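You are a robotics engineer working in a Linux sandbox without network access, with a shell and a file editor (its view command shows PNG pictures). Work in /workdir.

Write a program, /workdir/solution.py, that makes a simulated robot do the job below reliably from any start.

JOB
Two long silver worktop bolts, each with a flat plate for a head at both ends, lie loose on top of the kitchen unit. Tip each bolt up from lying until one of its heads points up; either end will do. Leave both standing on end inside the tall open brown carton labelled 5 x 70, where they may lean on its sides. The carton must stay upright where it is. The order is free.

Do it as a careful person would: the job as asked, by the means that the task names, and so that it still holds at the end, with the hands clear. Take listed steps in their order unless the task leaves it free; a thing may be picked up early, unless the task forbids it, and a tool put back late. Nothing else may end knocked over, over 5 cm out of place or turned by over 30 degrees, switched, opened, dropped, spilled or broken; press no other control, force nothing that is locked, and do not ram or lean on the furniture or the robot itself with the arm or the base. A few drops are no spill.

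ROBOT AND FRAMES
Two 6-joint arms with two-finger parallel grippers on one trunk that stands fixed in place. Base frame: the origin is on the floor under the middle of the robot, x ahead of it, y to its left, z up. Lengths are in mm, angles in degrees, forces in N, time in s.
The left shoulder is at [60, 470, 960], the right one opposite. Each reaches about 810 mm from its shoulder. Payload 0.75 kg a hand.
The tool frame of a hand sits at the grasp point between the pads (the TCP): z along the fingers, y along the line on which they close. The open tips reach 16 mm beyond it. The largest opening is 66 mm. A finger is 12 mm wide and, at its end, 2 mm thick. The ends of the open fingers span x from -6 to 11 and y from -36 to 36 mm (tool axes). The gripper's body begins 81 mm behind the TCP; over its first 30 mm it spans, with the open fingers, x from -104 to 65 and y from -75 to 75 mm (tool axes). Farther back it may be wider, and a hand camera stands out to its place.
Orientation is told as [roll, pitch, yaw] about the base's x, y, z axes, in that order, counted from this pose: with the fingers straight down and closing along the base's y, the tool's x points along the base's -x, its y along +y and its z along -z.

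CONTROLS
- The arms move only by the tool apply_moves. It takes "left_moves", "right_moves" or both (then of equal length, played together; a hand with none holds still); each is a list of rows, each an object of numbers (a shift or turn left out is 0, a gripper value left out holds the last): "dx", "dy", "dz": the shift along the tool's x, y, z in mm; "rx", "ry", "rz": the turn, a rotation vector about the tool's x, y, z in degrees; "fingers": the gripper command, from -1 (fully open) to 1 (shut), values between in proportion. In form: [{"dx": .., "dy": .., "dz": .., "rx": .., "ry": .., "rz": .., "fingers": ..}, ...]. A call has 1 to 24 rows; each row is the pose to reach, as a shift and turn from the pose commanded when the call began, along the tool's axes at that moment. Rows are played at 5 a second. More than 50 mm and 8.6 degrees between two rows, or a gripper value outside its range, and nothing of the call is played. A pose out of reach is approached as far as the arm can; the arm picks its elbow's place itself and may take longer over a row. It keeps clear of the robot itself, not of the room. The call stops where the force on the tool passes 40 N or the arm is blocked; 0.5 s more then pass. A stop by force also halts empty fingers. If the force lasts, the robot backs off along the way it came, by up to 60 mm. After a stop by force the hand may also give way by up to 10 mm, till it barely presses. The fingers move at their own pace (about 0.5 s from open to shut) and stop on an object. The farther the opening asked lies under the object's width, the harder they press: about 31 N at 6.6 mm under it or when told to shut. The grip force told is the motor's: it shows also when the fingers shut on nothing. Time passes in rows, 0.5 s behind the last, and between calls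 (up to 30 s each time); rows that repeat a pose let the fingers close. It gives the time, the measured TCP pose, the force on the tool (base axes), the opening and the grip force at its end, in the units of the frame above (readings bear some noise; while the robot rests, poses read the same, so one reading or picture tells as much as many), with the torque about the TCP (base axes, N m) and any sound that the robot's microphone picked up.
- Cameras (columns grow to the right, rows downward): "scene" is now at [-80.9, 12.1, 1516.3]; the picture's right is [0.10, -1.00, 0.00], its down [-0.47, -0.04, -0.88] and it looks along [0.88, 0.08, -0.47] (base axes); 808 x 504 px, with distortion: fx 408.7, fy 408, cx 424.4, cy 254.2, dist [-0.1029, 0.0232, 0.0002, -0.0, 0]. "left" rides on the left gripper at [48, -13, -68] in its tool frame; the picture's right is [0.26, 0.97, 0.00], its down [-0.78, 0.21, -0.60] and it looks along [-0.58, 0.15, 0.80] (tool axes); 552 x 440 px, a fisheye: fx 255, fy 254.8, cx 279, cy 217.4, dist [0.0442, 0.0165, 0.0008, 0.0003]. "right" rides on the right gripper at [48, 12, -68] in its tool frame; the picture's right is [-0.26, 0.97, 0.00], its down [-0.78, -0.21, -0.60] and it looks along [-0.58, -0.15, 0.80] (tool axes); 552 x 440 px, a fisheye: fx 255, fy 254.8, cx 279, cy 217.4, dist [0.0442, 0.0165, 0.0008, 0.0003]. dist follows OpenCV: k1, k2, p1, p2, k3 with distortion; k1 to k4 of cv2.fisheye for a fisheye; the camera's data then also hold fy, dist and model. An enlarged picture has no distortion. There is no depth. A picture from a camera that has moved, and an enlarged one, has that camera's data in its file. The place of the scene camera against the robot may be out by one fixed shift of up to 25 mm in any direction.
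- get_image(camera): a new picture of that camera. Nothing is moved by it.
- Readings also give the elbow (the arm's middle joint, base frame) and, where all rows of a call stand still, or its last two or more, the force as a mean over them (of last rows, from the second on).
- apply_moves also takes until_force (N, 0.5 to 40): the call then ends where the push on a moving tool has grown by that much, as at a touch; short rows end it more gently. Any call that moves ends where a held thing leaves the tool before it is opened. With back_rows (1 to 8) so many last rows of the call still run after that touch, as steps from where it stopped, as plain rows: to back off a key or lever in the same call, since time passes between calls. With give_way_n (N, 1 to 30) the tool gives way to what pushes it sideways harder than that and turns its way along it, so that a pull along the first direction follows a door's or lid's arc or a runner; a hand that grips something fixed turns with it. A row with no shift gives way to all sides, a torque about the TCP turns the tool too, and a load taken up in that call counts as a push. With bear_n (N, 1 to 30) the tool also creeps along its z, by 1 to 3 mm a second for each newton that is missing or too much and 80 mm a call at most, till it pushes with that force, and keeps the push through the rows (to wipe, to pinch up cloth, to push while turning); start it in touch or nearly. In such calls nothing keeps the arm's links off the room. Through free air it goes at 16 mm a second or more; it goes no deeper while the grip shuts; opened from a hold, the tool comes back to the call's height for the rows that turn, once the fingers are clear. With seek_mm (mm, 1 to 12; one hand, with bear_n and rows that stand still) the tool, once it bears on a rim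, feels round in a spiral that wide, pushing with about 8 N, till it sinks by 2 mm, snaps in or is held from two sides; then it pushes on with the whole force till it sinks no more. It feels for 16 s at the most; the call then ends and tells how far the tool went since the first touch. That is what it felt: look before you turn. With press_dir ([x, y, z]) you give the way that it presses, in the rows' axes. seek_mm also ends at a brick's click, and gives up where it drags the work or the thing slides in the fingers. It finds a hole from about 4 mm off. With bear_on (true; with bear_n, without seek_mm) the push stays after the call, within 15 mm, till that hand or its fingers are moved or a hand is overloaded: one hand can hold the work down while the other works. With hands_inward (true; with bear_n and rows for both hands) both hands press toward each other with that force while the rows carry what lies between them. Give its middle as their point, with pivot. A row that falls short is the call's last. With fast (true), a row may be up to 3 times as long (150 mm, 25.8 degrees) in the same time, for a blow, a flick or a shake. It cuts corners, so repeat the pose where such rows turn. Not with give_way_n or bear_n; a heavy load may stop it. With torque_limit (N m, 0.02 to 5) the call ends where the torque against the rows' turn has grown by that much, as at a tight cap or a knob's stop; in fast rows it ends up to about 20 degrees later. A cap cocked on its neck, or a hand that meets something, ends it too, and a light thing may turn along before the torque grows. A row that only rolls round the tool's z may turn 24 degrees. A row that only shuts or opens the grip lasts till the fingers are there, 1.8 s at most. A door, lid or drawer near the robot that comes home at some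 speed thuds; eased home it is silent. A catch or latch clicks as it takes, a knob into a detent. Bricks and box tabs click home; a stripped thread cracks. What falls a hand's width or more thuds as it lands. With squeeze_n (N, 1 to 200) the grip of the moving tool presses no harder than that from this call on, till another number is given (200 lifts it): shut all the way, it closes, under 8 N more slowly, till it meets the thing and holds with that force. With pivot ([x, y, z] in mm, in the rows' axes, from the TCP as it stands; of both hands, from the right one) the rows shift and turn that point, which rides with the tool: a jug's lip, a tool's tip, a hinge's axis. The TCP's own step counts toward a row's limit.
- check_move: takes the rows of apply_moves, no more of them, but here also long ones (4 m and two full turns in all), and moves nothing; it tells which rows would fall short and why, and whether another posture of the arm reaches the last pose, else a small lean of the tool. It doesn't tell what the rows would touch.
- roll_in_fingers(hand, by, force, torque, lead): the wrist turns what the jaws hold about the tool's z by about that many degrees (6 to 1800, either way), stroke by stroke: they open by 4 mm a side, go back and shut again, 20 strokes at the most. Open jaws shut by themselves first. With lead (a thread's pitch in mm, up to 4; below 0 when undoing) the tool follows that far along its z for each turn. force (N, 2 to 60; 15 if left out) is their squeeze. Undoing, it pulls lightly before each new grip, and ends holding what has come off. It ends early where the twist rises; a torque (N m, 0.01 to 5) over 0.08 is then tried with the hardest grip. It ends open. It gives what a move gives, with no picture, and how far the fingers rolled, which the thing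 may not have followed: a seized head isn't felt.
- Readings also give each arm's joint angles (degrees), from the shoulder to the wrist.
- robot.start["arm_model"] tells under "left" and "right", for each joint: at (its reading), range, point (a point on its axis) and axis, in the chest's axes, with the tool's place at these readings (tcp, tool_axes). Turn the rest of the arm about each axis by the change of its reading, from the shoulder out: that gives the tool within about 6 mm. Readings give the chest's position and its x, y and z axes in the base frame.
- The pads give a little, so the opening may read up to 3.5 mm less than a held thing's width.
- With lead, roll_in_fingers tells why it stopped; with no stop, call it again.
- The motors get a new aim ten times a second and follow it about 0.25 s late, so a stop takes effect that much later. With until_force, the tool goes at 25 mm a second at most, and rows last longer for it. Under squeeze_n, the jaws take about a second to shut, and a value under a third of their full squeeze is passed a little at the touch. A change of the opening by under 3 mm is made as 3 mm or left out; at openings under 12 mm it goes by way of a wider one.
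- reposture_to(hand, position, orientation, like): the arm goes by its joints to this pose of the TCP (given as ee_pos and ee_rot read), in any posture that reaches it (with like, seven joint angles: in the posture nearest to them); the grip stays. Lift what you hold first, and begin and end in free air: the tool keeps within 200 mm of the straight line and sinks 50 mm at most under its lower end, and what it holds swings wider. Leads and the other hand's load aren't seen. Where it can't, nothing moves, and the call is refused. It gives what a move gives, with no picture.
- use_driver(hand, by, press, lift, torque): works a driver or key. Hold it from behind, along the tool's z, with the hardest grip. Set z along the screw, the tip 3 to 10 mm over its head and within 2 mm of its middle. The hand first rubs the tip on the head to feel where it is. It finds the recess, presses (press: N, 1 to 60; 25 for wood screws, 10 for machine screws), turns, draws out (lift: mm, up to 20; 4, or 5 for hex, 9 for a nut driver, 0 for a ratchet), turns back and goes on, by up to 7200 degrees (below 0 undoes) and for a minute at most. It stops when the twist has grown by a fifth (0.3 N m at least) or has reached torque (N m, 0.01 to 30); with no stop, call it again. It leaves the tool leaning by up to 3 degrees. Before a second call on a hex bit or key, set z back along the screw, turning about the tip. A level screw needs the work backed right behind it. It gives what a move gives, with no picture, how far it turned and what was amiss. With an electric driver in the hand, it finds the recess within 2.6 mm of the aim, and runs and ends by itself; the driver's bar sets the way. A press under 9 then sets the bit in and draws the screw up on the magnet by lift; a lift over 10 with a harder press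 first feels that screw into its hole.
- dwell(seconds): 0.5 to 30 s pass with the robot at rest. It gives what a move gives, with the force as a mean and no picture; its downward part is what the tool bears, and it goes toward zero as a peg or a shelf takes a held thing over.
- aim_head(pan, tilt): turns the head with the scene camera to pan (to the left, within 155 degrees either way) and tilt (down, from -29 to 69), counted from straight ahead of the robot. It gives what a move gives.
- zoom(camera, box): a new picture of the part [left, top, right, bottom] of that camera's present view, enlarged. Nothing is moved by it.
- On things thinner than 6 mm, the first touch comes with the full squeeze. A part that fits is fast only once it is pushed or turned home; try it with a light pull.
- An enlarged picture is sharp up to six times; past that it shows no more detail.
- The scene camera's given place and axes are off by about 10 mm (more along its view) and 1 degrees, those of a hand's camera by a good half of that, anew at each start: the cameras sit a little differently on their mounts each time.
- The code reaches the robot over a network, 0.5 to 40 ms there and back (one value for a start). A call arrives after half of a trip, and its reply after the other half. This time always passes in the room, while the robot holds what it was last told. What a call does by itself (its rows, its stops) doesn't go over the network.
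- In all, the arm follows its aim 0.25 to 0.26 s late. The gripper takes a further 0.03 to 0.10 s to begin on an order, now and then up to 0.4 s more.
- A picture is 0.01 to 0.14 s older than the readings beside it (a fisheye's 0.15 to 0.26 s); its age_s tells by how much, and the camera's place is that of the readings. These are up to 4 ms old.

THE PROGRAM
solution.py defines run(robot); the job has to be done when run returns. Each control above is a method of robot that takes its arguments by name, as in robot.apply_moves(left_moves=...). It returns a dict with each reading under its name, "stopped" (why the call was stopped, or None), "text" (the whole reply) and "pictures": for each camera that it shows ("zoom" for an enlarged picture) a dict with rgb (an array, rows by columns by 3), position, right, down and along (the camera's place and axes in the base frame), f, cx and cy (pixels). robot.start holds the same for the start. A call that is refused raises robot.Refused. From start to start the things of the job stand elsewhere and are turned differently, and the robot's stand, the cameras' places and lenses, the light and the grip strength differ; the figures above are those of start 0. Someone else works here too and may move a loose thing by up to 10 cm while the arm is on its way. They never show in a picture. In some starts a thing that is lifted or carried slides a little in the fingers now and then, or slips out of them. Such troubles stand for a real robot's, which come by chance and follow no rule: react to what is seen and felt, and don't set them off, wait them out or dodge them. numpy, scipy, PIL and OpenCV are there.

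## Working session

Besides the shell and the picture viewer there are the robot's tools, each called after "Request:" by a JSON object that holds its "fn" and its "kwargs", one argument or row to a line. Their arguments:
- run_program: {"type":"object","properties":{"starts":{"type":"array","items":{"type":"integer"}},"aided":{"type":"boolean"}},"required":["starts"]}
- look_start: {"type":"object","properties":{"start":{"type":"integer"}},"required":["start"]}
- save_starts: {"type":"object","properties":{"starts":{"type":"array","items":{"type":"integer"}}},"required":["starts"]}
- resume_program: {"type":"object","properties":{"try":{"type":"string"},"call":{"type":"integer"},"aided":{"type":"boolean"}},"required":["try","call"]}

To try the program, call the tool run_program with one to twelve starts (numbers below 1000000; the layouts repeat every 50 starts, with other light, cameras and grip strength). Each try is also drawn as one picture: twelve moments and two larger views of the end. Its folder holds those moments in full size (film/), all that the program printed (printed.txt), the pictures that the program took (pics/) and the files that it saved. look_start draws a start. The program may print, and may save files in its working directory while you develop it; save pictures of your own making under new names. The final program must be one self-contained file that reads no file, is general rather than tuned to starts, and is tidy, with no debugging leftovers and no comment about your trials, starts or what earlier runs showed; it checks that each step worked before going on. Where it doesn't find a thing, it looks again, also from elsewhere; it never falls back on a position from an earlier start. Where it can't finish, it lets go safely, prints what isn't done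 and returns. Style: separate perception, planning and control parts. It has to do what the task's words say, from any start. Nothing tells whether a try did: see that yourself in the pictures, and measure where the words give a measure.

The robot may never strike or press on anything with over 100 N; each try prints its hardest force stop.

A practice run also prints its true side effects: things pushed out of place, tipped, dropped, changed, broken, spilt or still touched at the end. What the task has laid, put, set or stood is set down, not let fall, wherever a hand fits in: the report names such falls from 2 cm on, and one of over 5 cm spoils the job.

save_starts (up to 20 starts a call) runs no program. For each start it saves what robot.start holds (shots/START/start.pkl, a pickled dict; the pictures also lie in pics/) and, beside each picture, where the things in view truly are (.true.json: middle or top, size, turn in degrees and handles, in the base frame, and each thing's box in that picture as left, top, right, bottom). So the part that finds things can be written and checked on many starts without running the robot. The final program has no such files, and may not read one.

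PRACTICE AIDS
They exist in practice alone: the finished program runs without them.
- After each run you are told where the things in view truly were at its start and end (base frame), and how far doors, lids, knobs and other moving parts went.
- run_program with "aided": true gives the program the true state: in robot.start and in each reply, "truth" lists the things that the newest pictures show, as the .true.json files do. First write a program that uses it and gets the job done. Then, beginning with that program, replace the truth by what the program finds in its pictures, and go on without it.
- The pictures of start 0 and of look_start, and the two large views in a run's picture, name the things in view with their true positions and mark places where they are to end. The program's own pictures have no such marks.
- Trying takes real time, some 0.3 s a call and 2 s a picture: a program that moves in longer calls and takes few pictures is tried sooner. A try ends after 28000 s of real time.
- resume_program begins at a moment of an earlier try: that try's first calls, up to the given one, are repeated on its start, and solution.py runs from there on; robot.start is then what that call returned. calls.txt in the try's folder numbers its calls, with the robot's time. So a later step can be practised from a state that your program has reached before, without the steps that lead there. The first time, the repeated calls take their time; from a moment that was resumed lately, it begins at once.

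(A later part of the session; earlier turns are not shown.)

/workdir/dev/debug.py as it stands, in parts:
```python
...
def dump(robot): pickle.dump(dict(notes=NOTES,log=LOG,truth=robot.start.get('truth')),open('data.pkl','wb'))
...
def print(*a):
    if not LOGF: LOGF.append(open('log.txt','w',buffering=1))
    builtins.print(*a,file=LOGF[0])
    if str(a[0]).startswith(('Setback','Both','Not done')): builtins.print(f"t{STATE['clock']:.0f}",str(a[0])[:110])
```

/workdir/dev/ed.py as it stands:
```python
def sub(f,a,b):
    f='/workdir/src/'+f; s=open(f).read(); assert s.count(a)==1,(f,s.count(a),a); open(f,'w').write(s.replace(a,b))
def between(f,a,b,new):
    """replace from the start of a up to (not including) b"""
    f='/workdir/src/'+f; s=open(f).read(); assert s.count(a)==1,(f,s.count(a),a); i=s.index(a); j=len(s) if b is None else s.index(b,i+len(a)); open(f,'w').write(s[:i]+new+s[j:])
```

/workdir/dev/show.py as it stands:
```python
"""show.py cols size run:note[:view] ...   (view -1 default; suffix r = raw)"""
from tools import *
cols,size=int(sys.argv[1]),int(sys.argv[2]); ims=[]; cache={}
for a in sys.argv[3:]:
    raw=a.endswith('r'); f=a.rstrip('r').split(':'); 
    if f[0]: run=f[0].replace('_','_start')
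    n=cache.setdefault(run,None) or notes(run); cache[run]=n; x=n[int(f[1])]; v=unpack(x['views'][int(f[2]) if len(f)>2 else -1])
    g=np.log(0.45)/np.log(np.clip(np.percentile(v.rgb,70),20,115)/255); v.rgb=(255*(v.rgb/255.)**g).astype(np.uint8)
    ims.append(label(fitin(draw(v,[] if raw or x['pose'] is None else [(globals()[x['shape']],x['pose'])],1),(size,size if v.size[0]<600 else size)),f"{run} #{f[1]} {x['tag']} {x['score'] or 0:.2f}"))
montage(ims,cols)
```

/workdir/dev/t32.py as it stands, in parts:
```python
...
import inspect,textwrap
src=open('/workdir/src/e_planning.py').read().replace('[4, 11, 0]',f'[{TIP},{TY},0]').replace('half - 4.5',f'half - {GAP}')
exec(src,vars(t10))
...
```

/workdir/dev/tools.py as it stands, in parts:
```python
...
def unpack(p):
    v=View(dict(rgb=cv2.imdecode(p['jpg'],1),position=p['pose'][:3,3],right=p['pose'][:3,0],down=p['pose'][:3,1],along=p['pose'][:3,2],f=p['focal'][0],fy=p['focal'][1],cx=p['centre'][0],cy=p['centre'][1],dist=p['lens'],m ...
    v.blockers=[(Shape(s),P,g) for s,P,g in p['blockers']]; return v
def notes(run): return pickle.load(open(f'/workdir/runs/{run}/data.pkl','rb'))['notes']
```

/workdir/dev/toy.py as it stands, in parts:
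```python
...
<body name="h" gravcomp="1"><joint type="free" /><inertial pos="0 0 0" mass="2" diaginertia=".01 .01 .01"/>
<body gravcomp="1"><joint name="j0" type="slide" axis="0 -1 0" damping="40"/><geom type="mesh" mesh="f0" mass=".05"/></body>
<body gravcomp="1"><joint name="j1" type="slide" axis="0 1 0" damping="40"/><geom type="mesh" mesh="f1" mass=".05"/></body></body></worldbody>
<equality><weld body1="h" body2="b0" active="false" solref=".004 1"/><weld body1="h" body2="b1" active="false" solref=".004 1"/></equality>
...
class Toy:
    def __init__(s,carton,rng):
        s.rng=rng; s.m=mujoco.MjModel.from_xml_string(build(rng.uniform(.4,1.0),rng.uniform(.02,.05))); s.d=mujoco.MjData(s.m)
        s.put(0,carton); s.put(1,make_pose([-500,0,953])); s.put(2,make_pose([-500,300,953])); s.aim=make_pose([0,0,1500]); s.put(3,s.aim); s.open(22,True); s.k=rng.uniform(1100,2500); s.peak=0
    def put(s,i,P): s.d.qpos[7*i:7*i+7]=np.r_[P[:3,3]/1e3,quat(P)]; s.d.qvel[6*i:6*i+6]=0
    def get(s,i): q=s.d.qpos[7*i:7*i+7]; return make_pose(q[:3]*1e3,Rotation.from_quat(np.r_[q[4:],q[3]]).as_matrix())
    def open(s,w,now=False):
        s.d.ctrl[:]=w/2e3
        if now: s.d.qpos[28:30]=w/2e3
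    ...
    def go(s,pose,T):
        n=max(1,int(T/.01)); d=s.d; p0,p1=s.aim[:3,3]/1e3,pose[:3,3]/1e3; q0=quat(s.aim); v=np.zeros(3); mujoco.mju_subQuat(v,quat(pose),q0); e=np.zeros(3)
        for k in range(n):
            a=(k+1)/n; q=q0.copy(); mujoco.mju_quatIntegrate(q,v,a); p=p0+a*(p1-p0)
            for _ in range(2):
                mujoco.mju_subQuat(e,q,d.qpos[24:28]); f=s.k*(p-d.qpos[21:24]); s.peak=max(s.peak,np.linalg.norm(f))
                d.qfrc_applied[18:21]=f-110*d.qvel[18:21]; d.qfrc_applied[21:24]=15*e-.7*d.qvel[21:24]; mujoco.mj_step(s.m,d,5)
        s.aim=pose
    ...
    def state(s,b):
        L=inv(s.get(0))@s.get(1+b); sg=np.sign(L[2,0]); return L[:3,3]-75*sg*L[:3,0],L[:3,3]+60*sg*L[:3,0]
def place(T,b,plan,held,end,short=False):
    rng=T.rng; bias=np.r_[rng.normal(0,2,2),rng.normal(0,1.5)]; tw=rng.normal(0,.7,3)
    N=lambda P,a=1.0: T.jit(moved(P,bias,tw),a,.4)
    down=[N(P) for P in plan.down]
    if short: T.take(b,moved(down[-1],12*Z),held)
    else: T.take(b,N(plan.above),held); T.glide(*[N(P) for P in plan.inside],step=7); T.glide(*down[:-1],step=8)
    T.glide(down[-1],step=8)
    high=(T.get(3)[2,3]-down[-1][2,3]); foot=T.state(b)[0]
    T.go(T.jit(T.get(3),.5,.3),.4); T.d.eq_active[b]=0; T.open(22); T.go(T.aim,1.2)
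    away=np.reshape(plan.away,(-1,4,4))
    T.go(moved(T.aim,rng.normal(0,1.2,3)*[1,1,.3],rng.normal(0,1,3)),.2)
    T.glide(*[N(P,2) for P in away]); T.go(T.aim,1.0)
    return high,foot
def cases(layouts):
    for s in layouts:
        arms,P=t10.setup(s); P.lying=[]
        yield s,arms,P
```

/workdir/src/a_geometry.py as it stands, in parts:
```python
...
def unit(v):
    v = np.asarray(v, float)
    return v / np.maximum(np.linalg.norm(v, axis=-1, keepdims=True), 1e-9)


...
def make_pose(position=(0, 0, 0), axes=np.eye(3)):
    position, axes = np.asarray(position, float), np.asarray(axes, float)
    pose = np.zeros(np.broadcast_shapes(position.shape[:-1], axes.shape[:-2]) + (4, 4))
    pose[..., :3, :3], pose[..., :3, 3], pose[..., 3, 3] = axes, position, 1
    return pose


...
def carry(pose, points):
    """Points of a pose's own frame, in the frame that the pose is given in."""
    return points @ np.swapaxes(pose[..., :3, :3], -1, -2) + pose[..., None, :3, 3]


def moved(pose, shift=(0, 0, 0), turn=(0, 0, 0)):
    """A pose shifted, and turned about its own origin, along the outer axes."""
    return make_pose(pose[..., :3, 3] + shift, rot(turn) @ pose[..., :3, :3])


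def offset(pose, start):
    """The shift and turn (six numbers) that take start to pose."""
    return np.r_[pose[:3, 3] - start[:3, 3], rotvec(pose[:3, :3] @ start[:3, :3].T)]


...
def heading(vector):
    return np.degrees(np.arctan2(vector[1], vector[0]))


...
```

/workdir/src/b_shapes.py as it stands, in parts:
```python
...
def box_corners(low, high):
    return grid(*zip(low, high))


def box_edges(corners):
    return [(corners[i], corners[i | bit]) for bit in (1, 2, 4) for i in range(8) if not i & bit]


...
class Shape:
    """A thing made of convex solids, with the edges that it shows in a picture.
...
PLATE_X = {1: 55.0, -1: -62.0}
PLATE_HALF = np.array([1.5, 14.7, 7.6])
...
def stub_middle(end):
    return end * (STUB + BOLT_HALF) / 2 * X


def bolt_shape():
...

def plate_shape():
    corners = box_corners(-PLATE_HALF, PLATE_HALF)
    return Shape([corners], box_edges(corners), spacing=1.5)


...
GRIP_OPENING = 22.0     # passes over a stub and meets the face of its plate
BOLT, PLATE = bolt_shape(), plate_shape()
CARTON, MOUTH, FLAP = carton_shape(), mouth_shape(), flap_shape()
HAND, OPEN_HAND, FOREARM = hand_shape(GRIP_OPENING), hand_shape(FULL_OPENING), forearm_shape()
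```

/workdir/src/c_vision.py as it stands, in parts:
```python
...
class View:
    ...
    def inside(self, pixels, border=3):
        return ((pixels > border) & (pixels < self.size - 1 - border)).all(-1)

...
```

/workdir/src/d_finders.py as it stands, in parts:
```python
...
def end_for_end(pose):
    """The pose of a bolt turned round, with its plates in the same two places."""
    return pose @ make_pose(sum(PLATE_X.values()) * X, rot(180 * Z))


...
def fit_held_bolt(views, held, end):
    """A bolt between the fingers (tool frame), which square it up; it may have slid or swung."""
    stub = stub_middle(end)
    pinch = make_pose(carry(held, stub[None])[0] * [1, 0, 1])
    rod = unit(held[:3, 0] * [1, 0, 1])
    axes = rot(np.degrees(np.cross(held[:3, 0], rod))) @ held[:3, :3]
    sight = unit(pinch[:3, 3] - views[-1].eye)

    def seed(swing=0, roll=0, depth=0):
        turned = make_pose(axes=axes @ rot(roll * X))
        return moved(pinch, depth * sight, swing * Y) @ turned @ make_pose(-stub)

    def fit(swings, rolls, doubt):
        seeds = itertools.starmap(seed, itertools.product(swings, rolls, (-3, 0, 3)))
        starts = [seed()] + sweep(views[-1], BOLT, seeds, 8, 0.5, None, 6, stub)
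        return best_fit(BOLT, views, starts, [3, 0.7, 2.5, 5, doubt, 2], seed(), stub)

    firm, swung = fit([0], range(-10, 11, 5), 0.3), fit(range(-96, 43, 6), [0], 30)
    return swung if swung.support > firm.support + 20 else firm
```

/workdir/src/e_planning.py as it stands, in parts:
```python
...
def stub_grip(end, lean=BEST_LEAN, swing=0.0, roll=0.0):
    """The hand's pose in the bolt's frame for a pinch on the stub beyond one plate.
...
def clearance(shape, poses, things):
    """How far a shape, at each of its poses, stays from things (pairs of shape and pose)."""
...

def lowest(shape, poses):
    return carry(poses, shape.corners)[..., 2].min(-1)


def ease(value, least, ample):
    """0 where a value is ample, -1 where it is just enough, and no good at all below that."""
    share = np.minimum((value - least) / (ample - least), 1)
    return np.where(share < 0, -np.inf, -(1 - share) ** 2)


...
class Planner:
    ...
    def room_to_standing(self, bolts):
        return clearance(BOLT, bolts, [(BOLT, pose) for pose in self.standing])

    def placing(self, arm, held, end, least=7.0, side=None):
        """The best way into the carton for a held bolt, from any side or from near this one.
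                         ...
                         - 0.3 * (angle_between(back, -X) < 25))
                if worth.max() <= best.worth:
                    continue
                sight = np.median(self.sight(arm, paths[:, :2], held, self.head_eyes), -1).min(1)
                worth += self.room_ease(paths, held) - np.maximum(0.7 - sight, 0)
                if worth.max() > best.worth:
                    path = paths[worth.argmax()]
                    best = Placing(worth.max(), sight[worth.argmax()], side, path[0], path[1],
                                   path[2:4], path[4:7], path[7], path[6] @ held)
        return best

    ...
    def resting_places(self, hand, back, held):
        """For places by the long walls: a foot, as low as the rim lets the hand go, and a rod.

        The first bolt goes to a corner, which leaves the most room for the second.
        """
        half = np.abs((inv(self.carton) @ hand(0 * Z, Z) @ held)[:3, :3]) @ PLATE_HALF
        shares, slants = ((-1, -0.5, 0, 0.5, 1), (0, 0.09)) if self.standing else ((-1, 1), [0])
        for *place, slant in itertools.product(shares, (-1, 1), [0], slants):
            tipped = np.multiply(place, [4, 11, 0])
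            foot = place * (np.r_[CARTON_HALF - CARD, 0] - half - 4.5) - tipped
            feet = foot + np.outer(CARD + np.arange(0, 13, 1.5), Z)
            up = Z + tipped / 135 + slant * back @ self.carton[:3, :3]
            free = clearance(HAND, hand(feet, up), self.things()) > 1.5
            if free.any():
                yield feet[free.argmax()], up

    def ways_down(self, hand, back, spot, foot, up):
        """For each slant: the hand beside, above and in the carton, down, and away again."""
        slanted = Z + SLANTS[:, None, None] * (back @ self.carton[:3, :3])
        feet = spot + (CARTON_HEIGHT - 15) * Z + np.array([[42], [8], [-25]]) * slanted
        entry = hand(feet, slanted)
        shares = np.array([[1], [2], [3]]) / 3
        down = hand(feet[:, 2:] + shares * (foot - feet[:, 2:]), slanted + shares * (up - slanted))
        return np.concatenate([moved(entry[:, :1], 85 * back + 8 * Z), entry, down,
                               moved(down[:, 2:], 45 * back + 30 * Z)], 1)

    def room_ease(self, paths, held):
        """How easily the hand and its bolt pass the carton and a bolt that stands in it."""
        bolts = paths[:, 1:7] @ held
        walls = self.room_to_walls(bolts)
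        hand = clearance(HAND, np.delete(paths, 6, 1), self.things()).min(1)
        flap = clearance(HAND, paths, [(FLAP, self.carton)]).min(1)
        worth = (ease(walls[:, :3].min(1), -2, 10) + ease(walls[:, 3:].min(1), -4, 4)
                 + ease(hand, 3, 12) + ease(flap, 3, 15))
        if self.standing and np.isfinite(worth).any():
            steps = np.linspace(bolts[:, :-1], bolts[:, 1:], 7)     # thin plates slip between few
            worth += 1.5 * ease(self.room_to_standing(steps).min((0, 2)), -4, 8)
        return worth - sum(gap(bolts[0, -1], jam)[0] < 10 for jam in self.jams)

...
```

```bash
cd /workdir/dev && sed -i 's|mesh="f0" mass=".05"|mesh="f0" mass=".05" friction="1.6 .01 .001"|; s|mesh="f1" mass=".05"|mesh="f1" mass=".05" friction="1.6 .01 .001"|; s|rng.normal(0,2,2),rng.normal(0,1.5)\]; tw=rng.normal(0,.7,3)|rng.normal(0,2.8,2),rng.normal(0.5,2)]; tw=rng.normal(0,1.1,3)|; s|rng.uniform(.4,1.0)|rng.uniform(.25,.8)|' toy.py
export OMP_NUM_THREADS=1
(for v in "4 0" "8 0"; do set -- $v; TIP=$1 UP=$2 python t32.py; done; TIP=11 TY=8 UP=1 python t32.py; TIP=8 TY=8 GAP=3 UP=1 python t32.py) & (for v in "4 1" "8 1" "11 1"; do set -- $v; TIP=$1 UP=$2 python t32.py; done; TIP=9 GAP=3 UP=1 python t32.py); wait
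```

```text
TIP 4.0 TY 11.0 GAP 4.5 UP 0: n 424 across 0.021 foot<5 0.002 foot x 17.9 5.3 carton moved 0.2 3.8 106
TIP 4.0 TY 11.0 GAP 4.5 UP 1: n 424 across 0.019 foot<5 0.009 foot x 17.8 5.6 carton moved 0.1 4.3 111
TIP 8.0 TY 11.0 GAP 4.5 UP 0: n 416 across 0.01 foot<5 0.043 foot x 14.0 5.8 carton moved 0.2 5.6 105
TIP 8.0 TY 11.0 GAP 4.5 UP 1: n 416 across 0.007 foot<5 0.05 foot x 14.0 6.0 carton moved 0.2 4.1 109
TIP 11.0 TY 8.0 GAP 4.5 UP 1: n 416 across 0.007 foot<5 0.192 foot x 10.6 6.3 carton moved 0.1 3.9 112
TIP 11.0 TY 11.0 GAP 4.5 UP 1: n 416 across 0.002 foot<5 0.156 foot x 10.7 6.2 carton moved 0.2 4.2 113
TIP 8.0 TY 8.0 GAP 3.0 UP 1: n 424 across 0.019 foot<5 0.021 foot x 15.9 6.3 carton moved 0.1 2.7 126
TIP 9.0 TY 11.0 GAP 3.0 UP 1: n 420 across 0.031 foot<5 0.033 foot x 14.8 6.3 carton moved 0.2 4.0 124
```

```bash
cd /workdir/dev && cat > t33.py <<'E'
"""make first-bolt states in the toy (normal, and forced across), saved to states.pkl"""
from toy import *
src=open('/workdir/src/e_planning.py').read().replace('[4, 11, 0]','[7,11,0]'); exec(src,vars(t10))
rng=np.random.default_rng(2); out=[]
for s,arms,P in cases(range(30)):
    plans=[(arm,end,P.placing(arm,inv(stub_grip(end)),end)) for arm in arms for end in (1,-1)]; plans=[p for p in plans if p[2].worth>-1.6]
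    for k in range(8):
        arm,end,pl=plans[rng.integers(len(plans))]; T=Toy(P.carton,rng); place(T,0,pl,inv(stub_grip(end)),end,True)
        kind='normal'
        if k>=4:
            foot,top=T.state(0); L=inv(T.get(0))@T.get(1); up=unit(top-foot); new=unit([-np.sign(top[0])*10,(top-foot)[1]*.7,135]); R=rot(np.degrees(np.cross(up,new)))
            T.put(1,T.get(0)@make_pose(foot+75*new+.5*Z,R@L[:3,:3])); T.go(T.aim,1.5); kind='across'
        foot,top=T.state(0); out.append((s,kind,inv(T.get(0))@T.get(1)))
pickle.dump(out,open('states.pkl','wb'))
E
cat > t34.py <<'E'
"""second-bolt insertion statistics in the toy. usage: t34.py planning_source part nparts"""
from toy import *
import os
exec(open('/workdir/src/b_shapes.py').read(),vars(t10)); exec(open(sys.argv[1]).read(),vars(t10))
part,parts=int(sys.argv[2]),int(sys.argv[3]); states=pickle.load(open('states.pkl','rb')); res=[]; t0=time.time(); tp=0
for s,arms,P in cases(range(part,30,parts)):
    P0=[(arm,end) for arm in arms for end in (1,-1) if P.placing(arm,inv(stub_grip(end)),end).worth>-1.3]
    for k,(_,kind,L) in enumerate([x for x in states if x[0]==s]):
        rng=np.random.default_rng(100*s+k); arm,end=P0[rng.integers(len(P0))]; held=inv(stub_grip(end))
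        sg=np.sign(L[2,0]); top=make_pose(L[:3,3]+60*sg*L[:3,0]); seen=moved(top,rng.normal(0,1,3),rng.normal(0,1,3))@inv(top)@L
        P.standing=[P.carton@seen]; t1=time.time(); pl=P.placing(arm,held,end); tp+=time.time()-t1
        if pl.worth==-np.inf: res.append((s,k,kind,np.nan,np.nan,np.nan,np.nan,-9)); continue
        T=Toy(P.carton,rng); T.put(1,P.carton@L); T.go(T.aim,.3); hi,f0=place(T,1,pl,held,end)
        res.append((s,k,kind,f0[2],max(T.state(0)[0][2],T.state(1)[0][2]),gap(T.get(0),P.carton)[0],T.peak,pl.worth))
pickle.dump(res,open(f'/tmp/t34_{part}.pkl','wb')); print('time',round(time.time()-t0),'plan',round(tp/len(res),1))
E
cat > t35.sh <<'E'
#!/bin/sh
export OMP_NUM_THREADS=1
python t34.py $1 0 2 & python t34.py $1 1 2; wait
python - <<'P'
import pickle,numpy as np
r=pickle.load(open('/tmp/t34_0.pkl','rb'))+pickle.load(open('/tmp/t34_1.pkl','rb'))
for kind in ('normal','across'):
    a=np.array([x[3:] for x in r if x[2]==kind]); ok=~np.isnan(a[:,0]); b=a[ok]
    print(kind,len(a),'noplan',(~ok).sum(),'| at let-go >12:',(b[:,0]>12).sum(),'>30:',(b[:,0]>30).sum(),'| final >12:',(b[:,1]>12).sum(),'>30:',(b[:,1]>30).sum(),'| carton >5:',(b[:,2]>5).sum(),'>15:',(b[:,2]>15).sum(),'max',b[:,2].max().round(),'| peak>40:',(b[:,3]>40).sum(),'worth',np.percentile(b[:,4],[10,50]).round(2))
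P
E
chmod +x t35.sh; cp ../src/e_planning.py /tmp/plan_old.py; OMP_NUM_THREADS=1 python t33.py && ./t35.sh /tmp/plan_old.py
```

```text
time 204 plan 1.0Traceback (most recent call last):
  File "/workdir/dev/t34.py", line 9, in <module>
    rng=np.random.default_rng(100*s+k); arm,end=P0[rng.integers(len(P0))]; held=inv(stub_grip(end))
                                                   ~~~~~~~~~~~~^^^^^^^^^
  File "numpy/random/_generator.pyx", line 677, in numpy.random._generator.Generator.integers
  File "numpy/random/_bounded_integers.pyx", line 1334, in numpy.random._bounded_integers._rand_int64
ValueError: high <= 0
Traceback (most recent call last):
  File "<stdin>", line 2, in <module>
FileNotFoundError: [Errno 2] No such file or directory: '/tmp/t34_1.pkl'
```

```bash
cd /workdir/dev && sed -i 's/worth>-1.3\]/worth>-1.6]/' t34.py && ./t35.sh /tmp/plan_old.py
```

```text
time 196 plan 1.0
time 198 plan 1.0
normal 120 noplan 0 | at let-go >12: 7 >30: 0 | final >12: 2 >30: 0 | carton >5: 1 >15: 1 max 58.0 | peak>40: 1 worth [-1.3  -0.21]
across 120 noplan 0 | at let-go >12: 47 >30: 0 | final >12: 35 >30: 0 | carton >5: 10 >15: 1 max 21.0 | peak>40: 4 worth [-1.62 -1.09]
```

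```bash
cd /workdir/dev && cat > /tmp/e1.py <<'E'
from ed import *
sub('b_shapes.py','''def plate_shape():''','''def ledges_shape():
    """A standing bolt, x up, with the room under its plates that nothing reaches from above."""
    blocks = [box_corners(x * X - PLATE_HALF - 20 * X, x * X + PLATE_HALF) for x in PLATE_X.values()]
    return Shape(blocks + BOLT.solids[-1:], box_edges(blocks[0]) + box_edges(blocks[1]), BOLT.rods)


def plate_shape():''')
sub('b_shapes.py','''BOLT, PLATE = bolt_shape(), plate_shape()
''','''BOLT, PLATE = bolt_shape(), plate_shape()
LEDGES = ledges_shape()
''')
sub('e_planning.py','''        return clearance(BOLT, bolts, [(BOLT, pose) for pose in self.standing])''',
'''        return clearance(BOLT, bolts, [(LEDGES, pose if pose[2, 0] > 0 else end_for_end(pose))
                                       for pose in self.standing])''')
sub('e_planning.py','''        shares, slants = ((-1, -0.5, 0, 0.5, 1), (0, 0.09)) if self.standing else ((-1, 1), [0])
        for *place, slant in itertools.product(shares, (-1, 1), [0], slants):
            tipped = np.multiply(place, [4, 11, 0])
''','''        shares, slants = ((-1, -0.5, 0, 0.5, 1), (0, 0.09)) if self.standing else ((-1, 1), [0])
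        tips = ([4, 11, 0], [0, 0, 0]) if self.standing else [[7, 11, 0]]
        for *place, slant, tip in itertools.product(shares, (-1, 1), [0], slants, tips):
            tipped = np.multiply(place, tip)
''')
sub('e_planning.py','''                               moved(down[:, 2:], 45 * back + 30 * Z)], 1)''','''                               moved(down[:, 2:], np.array([16 * Z, 45 * back + 36 * Z]))], 1)''')
sub('e_planning.py','path[2:4], path[4:7], path[7], path[6] @ held)','path[2:4], path[4:7], path[7:], path[6] @ held)')
sub('e_planning.py','''            worth += 1.5 * ease(self.room_to_standing(steps).min((0, 2)), -4, 8)''','''            worth += 3 * ease(self.room_to_standing(steps).min((0, 2)), -9, 8)''')
E
python /tmp/e1.py 2>&1 || PYTHONPATH=. python /tmp/e1.py; ./t35.sh ../src/e_planning.py
```

```text
Traceback (most recent call last):
  File "/tmp/e1.py", line 1, in <module>
    from ed import *
ModuleNotFoundError: No module named 'ed'
time 286 plan 1.7
time 286 plan 1.7
normal 120 noplan 0 | at let-go >12: 6 >30: 0 | final >12: 0 >30: 0 | carton >5: 2 >15: 0 max 13.0 | peak>40: 0 worth [-1.09 -0.15]
across 120 noplan 0 | at let-go >12: 30 >30: 0 | final >12: 21 >30: 0 | carton >5: 7 >15: 2 max 18.0 | peak>40: 1 worth [-1.69 -1.  ]
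```

```bash
cd /workdir/dev && python - <<'E'
s=open('t34.py').read()
s=s.replace("        res.append((s,k,kind,f0[2]","""        if os.environ.get('V') and (f0[2]>12 or gap(T.get(0),P.carton)[0]>8):
            B=inv(P.carton)@pl.bolt; I=lambda v:np.round(v).astype(int).tolist(); A=inv(P.carton)@pl.inside[0]@held
            path=np.vstack([[pl.above],pl.inside,pl.down])@held; room=P.room_to_standing(np.linspace(path[:-1],path[1:],7)).min(0)
            print(s,k,kind,'first',I(L[:2,3]-75*sg*L[:2,0]),I(top[:2,3]),round(heading(L[:3,1])%180),'| in',I(A[:2,3]-75*end*A[:2,0]),'foot',I(B[:3,3]-75*end*B[:3,0]),round(heading(B[:3,1])%180),'room',I(room),'w',round(pl.worth,2),'| got',I(f0),'hi',round(hi),'first then',I(T.mid[0][:2]),I(T.mid[1][:2]),'carton',round(gap(T.get(0),P.carton)[0]),flush=True)
        res.append((s,k,kind,f0[2]""")
open('t34.py','w').write(s)
s=open('toy.py').read()
s=s.replace("foot=T.state(b)[0]\n","foot=T.state(b)[0]; T.mid=T.state(0)\n")
open('toy.py','w').write(s)
E
V=1 ./t35.sh ../src/e_planning.py
```

```text
0 7 across first [-19, 9] [27, -13] 66 | in [-13, 0] foot [0, -8, 1] 77 room [24, 20, 10, -1, -2] w -1.05 | got [-24, -7, 14] hi 9 first then [-24, 11] [25, -14] carton 0
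4 4 across first [-18, 4] [30, -14] 87 | in [-14, 0] foot [0, 8, 3] 49 room [22, 11, 8, -1, -1] w -0.99 | got [-13, 18, 17] hi 9 first then [-22, 5] [30, -13] carton 0
4 5 across first [16, 0] [-23, -12] 51 | in [20, 0] foot [-26, -9, 1] 89 room [16, 12, 1, -2, -2] w -1.34 | got [19, -15, 22] hi 13 first then [14, 4] [-30, -14] carton 5
5 4 across first [-26, -2] [29, -12] 71 | in [-6, 0] foot [9, 4, 3] 67 room [21, 14, 3, -2, -1] w -1.21 | got [-11, 13, 14] hi 5 first then [-26, -3] [30, -13] carton 1
5 6 across first [-13, 8] [25, -13] 129 | in [-14, 0] foot [0, -7, 1] 67 room [15, 9, 8, -1, -1] w -1.16 | got [-20, -2, 13] hi 0 first then [-10, 6] [26, -12] carton 0
6 4 across first [-22, 7] [30, -13] 89 | in [-13, 0] foot [0, -8, 1] 75 room [22, 16, 9, -1, -1] w -1.07 | got [-31, -2, 14] hi 9 first then [-26, 9] [30, -4] carton 0
6 6 across first [-22, 0] [30, -13] 90 | in [-18, 0] foot [0, 2, 4] 85 room [27, 15, 4, -2, -2] w -1.91 | got [-32, 2, 16] hi 2 first then [-27, -2] [27, -3] carton 0
7 7 across first [16, 1] [-31, -14] 92 | in [9, 0] foot [26, -9, 2] 93 room [24, 12, 12, 10, 2] w -0.65 | got [9, -10, 15] hi 7 first then [16, 3] [-26, -13] carton 0
8 3 normal first [21, 5] [-30, -14] 100 | in [14, 0] foot [-11, 8, 3] 70 room [26, 14, 4, -1, -1] w -1.08 | got [1, 10, 1] hi 2 first then [21, 2] [-30, -14] carton 11
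9 7 across first [19, 3] [-30, -14] 93 | in [5, -1] foot [0, 7, 3] 121 room [16, 12, 7, 1, -1] w -1.16 | got [19, 16, 16] hi 8 first then [24, 2] [-30, -4] carton 0
11 0 normal first [23, 2] [29, -13] 97 | in [-5, 0] foot [0, 3, 13] 97 room [14, 15, 12, 8, 7] w -2.5 | got [0, -5, 15] hi 0 first then [23, 2] [30, -14] carton 0
11 1 normal first [21, 2] [30, -14] 94 | in [-6, 0] foot [0, 3, 13] 97 room [16, 16, 15, 10, 6] w -2.54 | got [1, 2, 13] hi 0 first then [21, 2] [31, -14] carton 0
11 2 normal first [23, -4] [24, -13] 96 | in [-6, 0] foot [12, -8, 14] 97 room [11, 12, 7, -1, -2] w -2.99 | got [14, -10, 22] hi 7 first then [24, -4] [31, -14] carton 3
11 3 normal first [17, -5] [31, -14] 92 | in [-6, 0] foot [0, -8, 14] 97 room [17, 17, 15, 11, 6] w -2.74 | got [1, -7, 13] hi 0 first then [16, -5] [31, -14] carton 0
11 4 across first [23, 6] [-30, -14] 97 | in [14, 0] foot [10, 3, 5] 97 room [26, 19, 11, -2, -4] w -2.94 | got [22, -2, 15] hi 8 first then [26, 8] [-30, -13] carton 0
10 5 across first [12, 2] [-26, -12] 108 | in [14, 0] foot [-10, -7, 1] 116 room [22, 17, 6, -2, -1] w -1.15 | got [17, -8, 21] hi 16 first then [12, 3] [-30, -13] carton 0
12 4 across first [-17, -2] [25, -13] 135 | in [-23, 0] foot [-25, -9, 1] 96 room [21, 9, 9, 9, 0] w -1.04 | got [-14, -12, 15] hi 8 first then [-19, -2] [25, -19] carton 0
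14 1 normal first [-17, 2] [-31, -13] 90 | in [3, 0] foot [0, -9, 14] 86 room [10, 10, 8, 5, 4] w -1.31 | got [7, -14, 12] hi 0 first then [-17, 3] [-31, -13] carton 0
14 3 normal first [-8, 1] [-30, -13] 90 | in [3, 0] foot [11, 2, 12] 86 room [11, 11, 12, 11, 7] w -1.69 | got [9, 12, 13] hi 0 first then [-8, 1] [-30, -13] carton 0
14 5 across first [-19, 6] [28, -13] 83 | in [-13, 0] foot [11, 2, 3] 86 room [23, 19, 6, -1, -1] w -1.03 | got [-20, 14, 25] hi 9 first then [-23, 7] [30, -13] carton 4
14 7 across first [-19, 2] [30, -13] 90 | in [-18, 0] foot [0, -9, 3] 86 room [25, 12, 2, -3, -3] w -2.31 | got [-29, -9, 16] hi 2 first then [-22, 2] [28, -12] carton 1
15 6 across first [15, -1] [-28, -13] 107 | in [5, -1] foot [-9, 3, 3] 111 room [19, 18, 9, -1, -1] w -1.07 | got [11, 15, 17] hi 7 first then [19, 0] [-30, -13] carton 3
17 0 normal first [5, 0] [23, -20] 1 | in [1, 3] foot [18, 14, 3] 11 room [7, 7, 4, 3, -1] w -1.74 | got [8, 14, 5] hi 0 first then [13, 0] [24, -19] carton 13
16 5 across first [-16, 5] [30, -13] 90 | in [-13, 0] foot [18, 3, 3] 70 room [22, 17, 8, -1, -1] w -1.1 | got [-15, 15, 25] hi 9 first then [-21, 6] [30, -13] carton 7
18 4 across first [-8, 7] [22, -13] 36 | in [-14, 0] foot [9, -8, 1] 43 room [16, 11, 3, -2, -2] w -1.17 | got [-14, 2, 24] hi 18 first then [-9, 10] [22, -13] carton 3
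19 4 across first [8, 0] [-23, -18] 17 | in [14, 0] foot [0, -8, 1] 100 room [15, 9, 7, -1, -3] w -1.35 | got [15, -10, 16] hi 15 first then [10, 3] [-25, -21] carton 0
21 4 across first [-16, -4] [22, -19] 173 | in [-21, 0] foot [21, 2, 7] 94 room [17, 12, 2, -2, -1] w -1.71 | got [17, 3, 13] hi 1 first then [-15, -6] [23, -21] carton 0
20 6 across first [20, 3] [-30, -14] 93 | in [13, -1] foot [-20, -8, 1] 123 room [22, 17, 8, -2, -2] w -1.11 | got [10, 14, 24] hi 13 first then [18, 1] [-31, -14] carton 5
21 7 across first [30, -15] [-29, 13] 86 | in [14, 0] foot [0, 2, 3] 84 room [24, 18, 5, -1, -2] w -1.62 | got [36, 0, 16] hi 2 first then [33, -18] [-29, 13] carton 0
22 7 across first [-11, 6] [32, -15] 87 | in [-14, 0] foot [9, -13, 1] 164 room [21, 14, 4, -1, 0] w -0.83 | got [5, -16, 12] hi 8 first then [-6, 12] [32, -14] carton 9
23 6 across first [-16, 5] [23, -12] 127 | in [-14, 0] foot [0, -8, 1] 71 room [15, 11, 6, -2, -2] w -1.26 | got [-22, -6, 14] hi 10 first then [-16, 6] [25, -11] carton 0
25 5 across first [-21, 5] [30, -13] 90 | in [-7, 0] foot [0, 2, 3] 95 room [19, 13, 6, -1, -1] w -1.67 | got [-29, 5, 16] hi 7 first then [-24, 7] [30, -13] carton 0
24 7 across first [12, 8] [-24, -12] 122 | in [14, 0] foot [-10, -7, 1] 120 room [21, 16, 6, -2, -1] w -1.01 | got [16, -1, 23] hi 16 first then [14, 11] [-30, -13] carton 3
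27 6 across first [11, -2] [-25, -21] 180 | in [21, 0] foot [25, -9, 1] 84 room [19, 15, 14, 13, -1] w -1.2 | got [26, -10, 14] hi 12 first then [11, -1] [16, -20] carton 0
27 7 across first [-19, 9] [29, -13] 76 | in [-14, -4] foot [7, -4, 3] 174 room [18, 13, -1, -2, -1] w -2.12 | got [1, -18, 2] hi 0 first then [-16, 13] [30, -14] carton 18
28 4 across first [13, 8] [-25, -13] 123 | in [13, 0] foot [0, -7, 1] 113 room [21, 16, 8, -2, -2] w -1.07 | got [22, -2, 15] hi 7 first then [18, 12] [-23, -14] carton 1
29 4 across first [27, 4] [-29, -14] 93 | in [16, 0] foot [0, 3, 4] 83 room [25, 13, 5, -2, -2] w -1.43 | got [31, -10, 16] hi 6 first then [32, 5] [-27, -13] carton 0
28 5 across first [13, 3] [-28, -13] 100 | in [5, -1] foot [-10, 3, 3] 103 room [16, 15, 6, -2, -1] w -1.21 | got [15, 11, 24] hi 19 first then [18, 4] [-30, -13] carton 7
29 6 across first [-24, 3] [30, -13] 89 | in [-14, 0] foot [0, -9, 3] 93 room [24, 18, 6, -2, -2] w -1.19 | got [-10, 10, 20] hi 15 first then [-26, 1] [28, -12] carton 16
29 7 across first [23, 1] [-30, -14] 92 | in [16, 0] foot [0, 3, 4] 83 room [25, 10, 4, -1, -1] w -1.22 | got [32, -7, 17] hi 7 first then [28, 3] [-18, -14] carton 0
time 296 plan 1.8
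time 297 plan 1.8
normal 120 noplan 0 | at let-go >12: 6 >30: 0 | final >12: 0 >30: 0 | carton >5: 2 >15: 0 max 13.0 | peak>40: 0 worth [-1.09 -0.15]
across 120 noplan 0 | at let-go >12: 30 >30: 0 | final >12: 21 >30: 0 | carton >5: 7 >15: 2 max 18.0 | peak>40: 1 worth [-1.69 -1.  ]
```

```bash
cd /workdir/dev && cat > /tmp/e1.py <<'E'
from ed import *
sub('b_shapes.py','''    """A standing bolt, x up, with the room under its plates that nothing reaches from above."""''','''    """A bolt with its plates drawn out toward -x, so that an overlap tells how far to go aside."""''')
sub('e_planning.py','''        return clearance(BOLT, bolts, [(LEDGES, pose if pose[2, 0] > 0 else end_for_end(pose))
                                       for pose in self.standing])''','''        """How far sinking bolts stay from a standing one, whose plates they cannot get under."""
        return clearance(LEDGES, pointing(bolts, -Z),
                         [(LEDGES, pointing(pose, Z)) for pose in self.standing])''')
sub('e_planning.py','''def lowest(shape, poses):''','''def pointing(bolts, way):
    """The poses of bolts, turned end for end where their x is against this way."""
    return np.where((bolts[..., :3, 0] @ way)[..., None, None] > 0, bolts, end_for_end(bolts))


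def lowest(shape, poses):''')
E
PYTHONPATH=. python /tmp/e1.py; V=1 ./t35.sh ../src/e_planning.py
```

```text
5 7 across first [-7, -3] [24, -13] 133 | in [-14, 0] foot [-21, -7, 14] 67 room [15, 11, 11, 10, 2] w -1.48 | got [-19, -7, 14] hi 0 first then [-8, -3] [24, -13] carton 0
6 6 across first [-22, 0] [30, -13] 90 | in [-16, 0] foot [-25, -9, 1] 85 room [22, 13, 7, 1, -7] w -2.6 | got [-13, -10, 21] hi 13 first then [-22, 2] [27, -12] carton 0
7 5 across first [21, 3] [-30, -13] 90 | in [16, 0] foot [26, -9, 2] 93 room [22, 15, 8, 2, -6] w -2.19 | got [16, -8, 13] hi 9 first then [31, 13] [-18, -12] carton 1
7 7 across first [16, 1] [-31, -14] 92 | in [9, 0] foot [26, -9, 2] 93 room [24, 12, 12, 10, 2] w -0.65 | got [9, -10, 15] hi 7 first then [16, 3] [-26, -13] carton 0
8 4 across first [-15, 0] [31, -14] 88 | in [-15, 0] foot [-26, -9, 1] 90 room [25, 17, 14, 9, -3] w -1.24 | got [-19, 1, 16] hi 11 first then [-14, 0] [5, -5] carton 0
11 0 normal first [23, 2] [29, -13] 97 | in [-5, 0] foot [0, 3, 13] 97 room [14, 14, 12, 8, 7] w -2.5 | got [0, -5, 15] hi 0 first then [23, 2] [30, -14] carton 0
11 1 normal first [21, 2] [30, -14] 94 | in [-6, 0] foot [0, 3, 13] 97 room [16, 16, 12, 10, 6] w -2.54 | got [1, 2, 13] hi 0 first then [21, 2] [31, -14] carton 0
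11 2 normal first [23, -4] [24, -13] 96 | in [-6, 0] foot [0, -8, 14] 97 room [11, 11, 10, 6, 1] w -3.19 | got [5, -9, 14] hi 0 first then [23, -4] [30, -13] carton 1
11 3 normal first [17, -5] [31, -14] 92 | in [-6, 0] foot [0, -8, 14] 97 room [17, 17, 12, 11, 6] w -2.74 | got [1, -7, 13] hi 0 first then [16, -5] [31, -14] carton 0
12 4 across first [-17, -2] [25, -13] 135 | in [-23, 0] foot [-25, -9, 1] 96 room [21, 11, 12, 9, 0] w -1.04 | got [-14, -12, 15] hi 8 first then [-19, -2] [25, -19] carton 0
14 1 normal first [-17, 2] [-31, -13] 90 | in [3, 0] foot [0, -9, 14] 86 room [10, 10, 8, 5, 5] w -1.28 | got [7, -14, 12] hi 0 first then [-17, 3] [-31, -13] carton 0
13 7 across first [13, 2] [-27, -13] 112 | in [7, 0] foot [20, 8, 2] 123 room [18, 12, 11, 7, -2] w -1.45 | got [23, 12, 2] hi 0 first then [14, 1] [-26, 2] carton 8
14 3 normal first [-8, 1] [-30, -13] 90 | in [3, 0] foot [0, 2, 14] 86 room [11, 11, 8, 5, 1] w -1.63 | got [1, 12, 15] hi 0 first then [-8, 1] [-30, -13] carton 0
14 5 across first [-19, 6] [28, -13] 83 | in [-12, -1] foot [21, 7, 4] 66 room [20, 16, 6, -3, -2] w -1.87 | got [9, 15, 16] hi 3 first then [-21, 6] [30, -13] carton 0
14 7 across first [-19, 2] [30, -13] 90 | in [-18, 0] foot [-11, 2, 4] 86 room [20, 10, 3, -1, -6] w -2.73 | got [-1, 10, 20] hi 7 first then [-19, 1] [23, -5] carton 1
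17 0 normal first [5, 0] [23, -20] 1 | in [1, 3] foot [18, 14, 3] 11 room [7, 7, 4, 3, -1] w -1.74 | got [8, 14, 5] hi 0 first then [13, 0] [24, -19] carton 13
16 5 across first [-16, 5] [30, -13] 90 | in [-13, 0] foot [-22, -8, 1] 70 room [22, 17, 15, 3, -5] w -1.91 | got [-28, -3, 12] hi 4 first then [-17, 5] [-5, 3] carton 0
16 7 across first [19, 9] [-30, -14] 101 | in [14, 0] foot [17, -10, 1] 150 room [17, 10, 5, 1, -3] w -1.36 | got [24, 9, 19] hi 12 first then [20, 9] [-29, -14] carton 0
20 5 across first [-15, -2] [30, -8] 102 | in [-18, 0] foot [-26, -9, 1] 93 room [24, 11, 11, 7, 0] w -1.14 | got [-7, 4, 16] hi 9 first then [-14, -3] [31, -7] carton 0
21 5 across first [22, 0] [-30, -14] 92 | in [18, 0] foot [11, 2, 4] 94 room [23, 11, 5, 0, -5] w -2.15 | got [27, 1, 18] hi 10 first then [24, 1] [-24, -13] carton 0
21 7 across first [30, -15] [-29, 13] 86 | in [15, 0] foot [19, 3, 3] 104 room [23, 11, 5, 2, -4] w -2.22 | got [24, 8, 12] hi 7 first then [33, -17] [-27, 12] carton 0
23 6 across first [-16, 5] [23, -12] 127 | in [-12, -1] foot [22, -8, 1] 71 room [13, 12, -2, -6, -5] w -2.31 | got [-13, -5, 22] hi 17 first then [-13, 10] [29, -9] carton 6
24 7 across first [12, 8] [-24, -12] 122 | in [14, 0] foot [20, 7, 3] 120 room [21, 16, 15, 3, -3] w -1.39 | got [23, 10, 13] hi 8 first then [14, 10] [-6, -8] carton 0
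25 5 across first [-21, 5] [30, -13] 90 | in [-7, 0] foot [-25, -9, 1] 95 room [19, 13, 10, 4, -5] w -2.41 | got [-8, -8, 19] hi 15 first then [-22, 8] [23, -12] carton 0
27 6 across first [11, -2] [-25, -21] 180 | in [21, 0] foot [25, -9, 1] 84 room [19, 15, 14, 7, -2] w -1.4 | got [26, -10, 14] hi 12 first then [11, -1] [16, -20] carton 0
27 7 across first [-19, 9] [29, -13] 76 | in [-14, -2] foot [-7, -4, 3] 4 room [17, 12, 3, -5, -5] w -2.85 | got [-11, -12, 2] hi 0 first then [-17, 12] [30, -13] carton 12
29 6 across first [-24, 3] [30, -13] 89 | in [-14, 0] foot [-13, -9, 3] 93 room [24, 19, 9, 0, -5] w -1.89 | got [-23, -6, 21] hi 13 first then [-30, 7] [27, -12] carton 0
time 246 plan 1.5
29 7 across first [23, 1] [-30, -14] 92 | in [18, 0] foot [21, 3, 3] 83 room [22, 10, 5, 0, -6] w -2.37 | got [30, -1, 15] hi 11 first then [22, 3] [12, -10] carton 0
time 247 plan 1.5
normal 120 noplan 0 | at let-go >12: 6 >30: 0 | final >12: 0 >30: 0 | carton >5: 1 >15: 0 max 13.0 | peak>40: 0 worth [-1.21 -0.15]
across 120 noplan 0 | at let-go >12: 19 >30: 0 | final >12: 13 >30: 0 | carton >5: 5 >15: 0 max 12.0 | peak>40: 1 worth [-2.32 -1.12]
```

```bash
cd /workdir/dev; python show.py 3 520 018_54:113:0 :113:1 :113:1r :93:1 :81:1 :114r
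```

```text
(no output)
```

View /workdir/dbg/m.png

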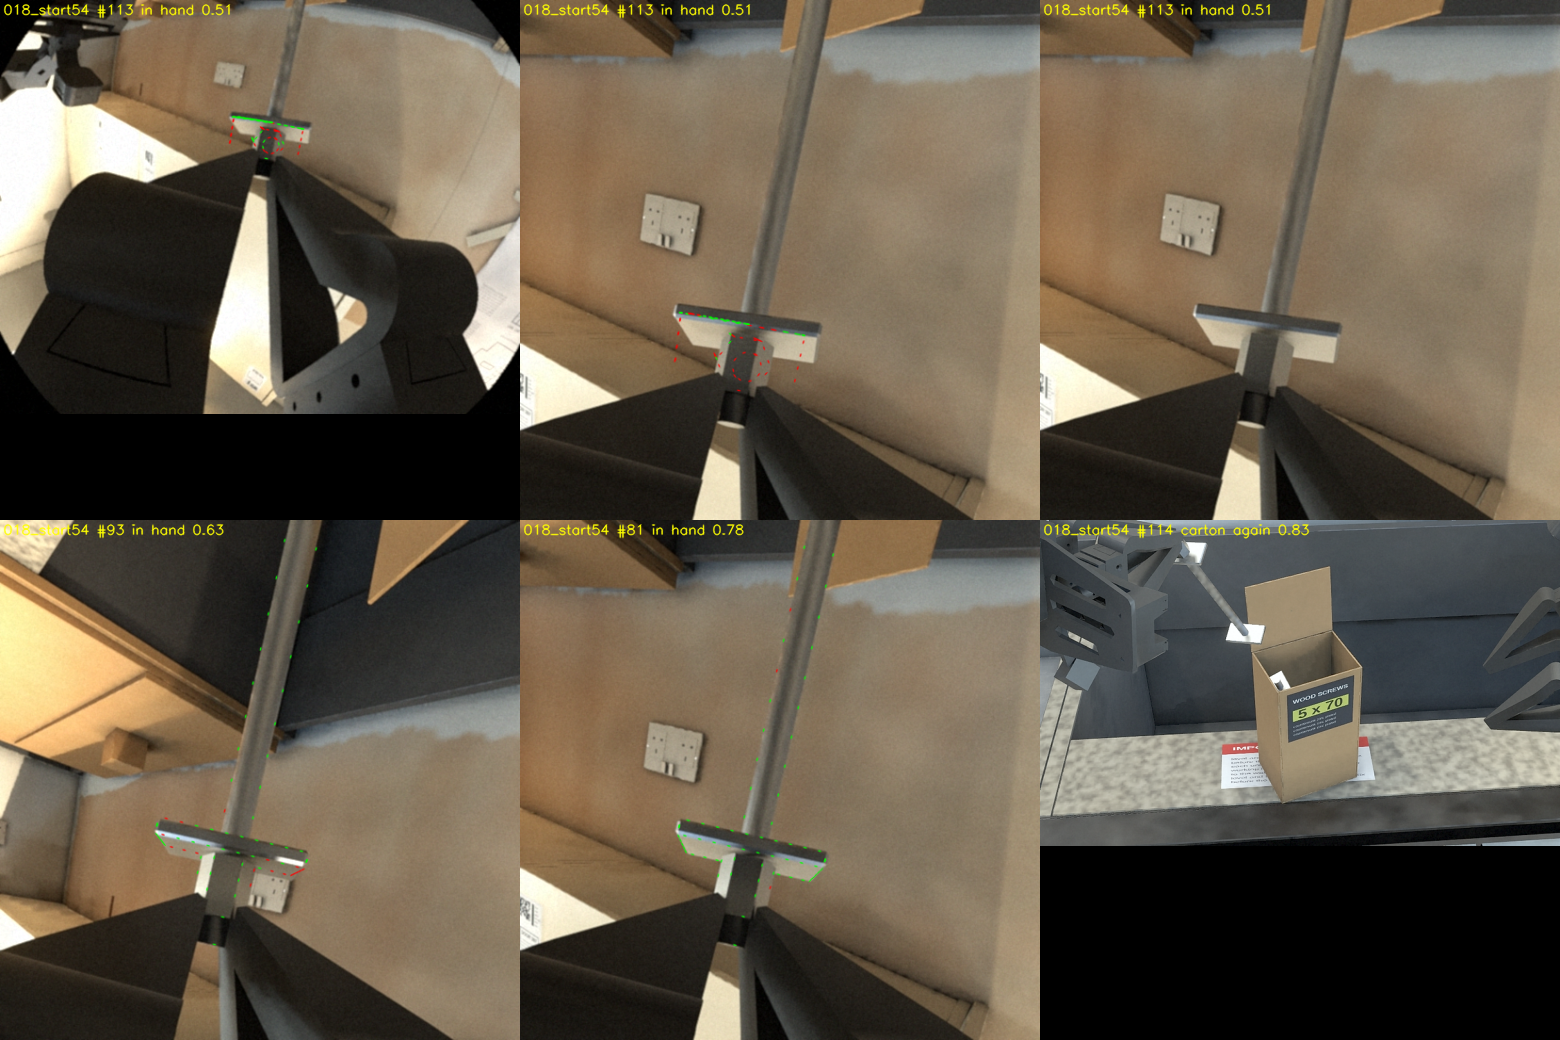

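```bash
cd /workdir/dev && cat > /tmp/e1.py <<'E'
from ed import *
sub('d_finders.py','''    firm, swung = fit([0], range(-10, 11, 5), 0.3), fit(range(-96, 43, 6), [0], 30)
    return swung if swung.support > firm.support + 20 else firm''','''    firm = fit([0], range(-10, 11, 5), 0.3)
    loose = fit(range(-96, 43, 6), range(-24, 25, 12), 30)
    return loose if loose.support > firm.support + 20 and loose.score > 0.58 else firm''')
sub('d_finders.py','''[3, 0.7, 2.5, 5, doubt, 2], seed(), stub)''','''[3, 0.7, 2.5, max(doubt, 5), doubt, 2], seed(), stub)''')
E
PYTHONPATH=. python /tmp/e1.py; cat > t36.py <<'E'
from tools import *
import os
ds=sorted(glob.glob('/workdir/runs/01[78]_start*'))[int(sys.argv[1])::2]
for d in ds:
    d=os.path.basename(d); out=[]
    for k,x in enumerate(notes(d)):
        if x['tag']!='in hand': continue
        held=x['prior']; end=min((1,-1),key=lambda e:np.linalg.norm(carry(held,stub_middle(e)[None])))
        t=time.time(); f=fit_held_bolt([unpack(v) for v in x['views']],held,end); g=gap(f.pose,x['pose'])
        out.append(f'{f.score:.2f}'+(f' [#{k} was {x["score"]:.2f}, now {offset(f.pose,held).round(1)}]' if g[0]>1.5 or g[1]>1.5 else ''))
    print(d,' '.join(out),f'{time.time()-t:.1f}s',flush=True)
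E
export OMP_NUM_THREADS=1; python t36.py 0 & python t36.py 1; wait
```

```text
017_start28 0.74 0.74 0.76 0.73 0.72 0.68 0.68 0.68 0.9s
017_start26 0.72 0.67 0.68 0.67 0.66 0.73 0.61 0.69 0.77 0.76 0.69 0.69 0.9s
017_start68 0.73 0.75 0.72 0.76 0.74 0.63 0.74 0.78 0.74 0.77 0.8s
017_start74 0.64 0.70 0.64 0.61 0.75 0.67 0.57 0.76 0.73 0.56 0.56 0.62 0.69 0.66 0.9s
018_start29 0.70 0.73 0.69 0.9s
018_start51 0.78 0.75 0.68 0.75 0.74 0.74 0.9s
018_start50 0.78 0.81 0.81 0.77 0.68 0.72 0.72 0.72 0.9s
018_start52 0.84 0.80 0.78 0.75 0.68 0.80 0.81 0.79 0.9s
018_start53 0.76 0.58 0.60 0.77 0.65 0.74 0.61 0.61 0.59 0.9s
018_start55 0.72 0.61 0.55 0.53 0.74 0.77 0.73 0.54 0.58 0.58 1.0s
018_start54 0.77 0.80 0.75 0.69 0.68 0.66 0.63 0.65 0.79 0.65 0.63 0.61 [#113 was 0.51, now [-10.2   0.3  15.3  -9.3 -15.4  -5.2]] 0.9s
018_start57 0.77 0.68 0.72 0.53 0.71 0.65 0.9s
018_start56 0.74 0.75 0.70 0.74 0.78 0.78 0.66 0.71 0.73 0.9s
018_start59 0.73 0.74 0.77 0.79 0.70 0.80 0.79 0.9s
018_start58 0.68 0.72 0.70 0.76 0.72 0.70 0.70 0.8s
018_start78 0.71 0.73 0.71 0.73 0.72 0.70 0.69 0.9s
```

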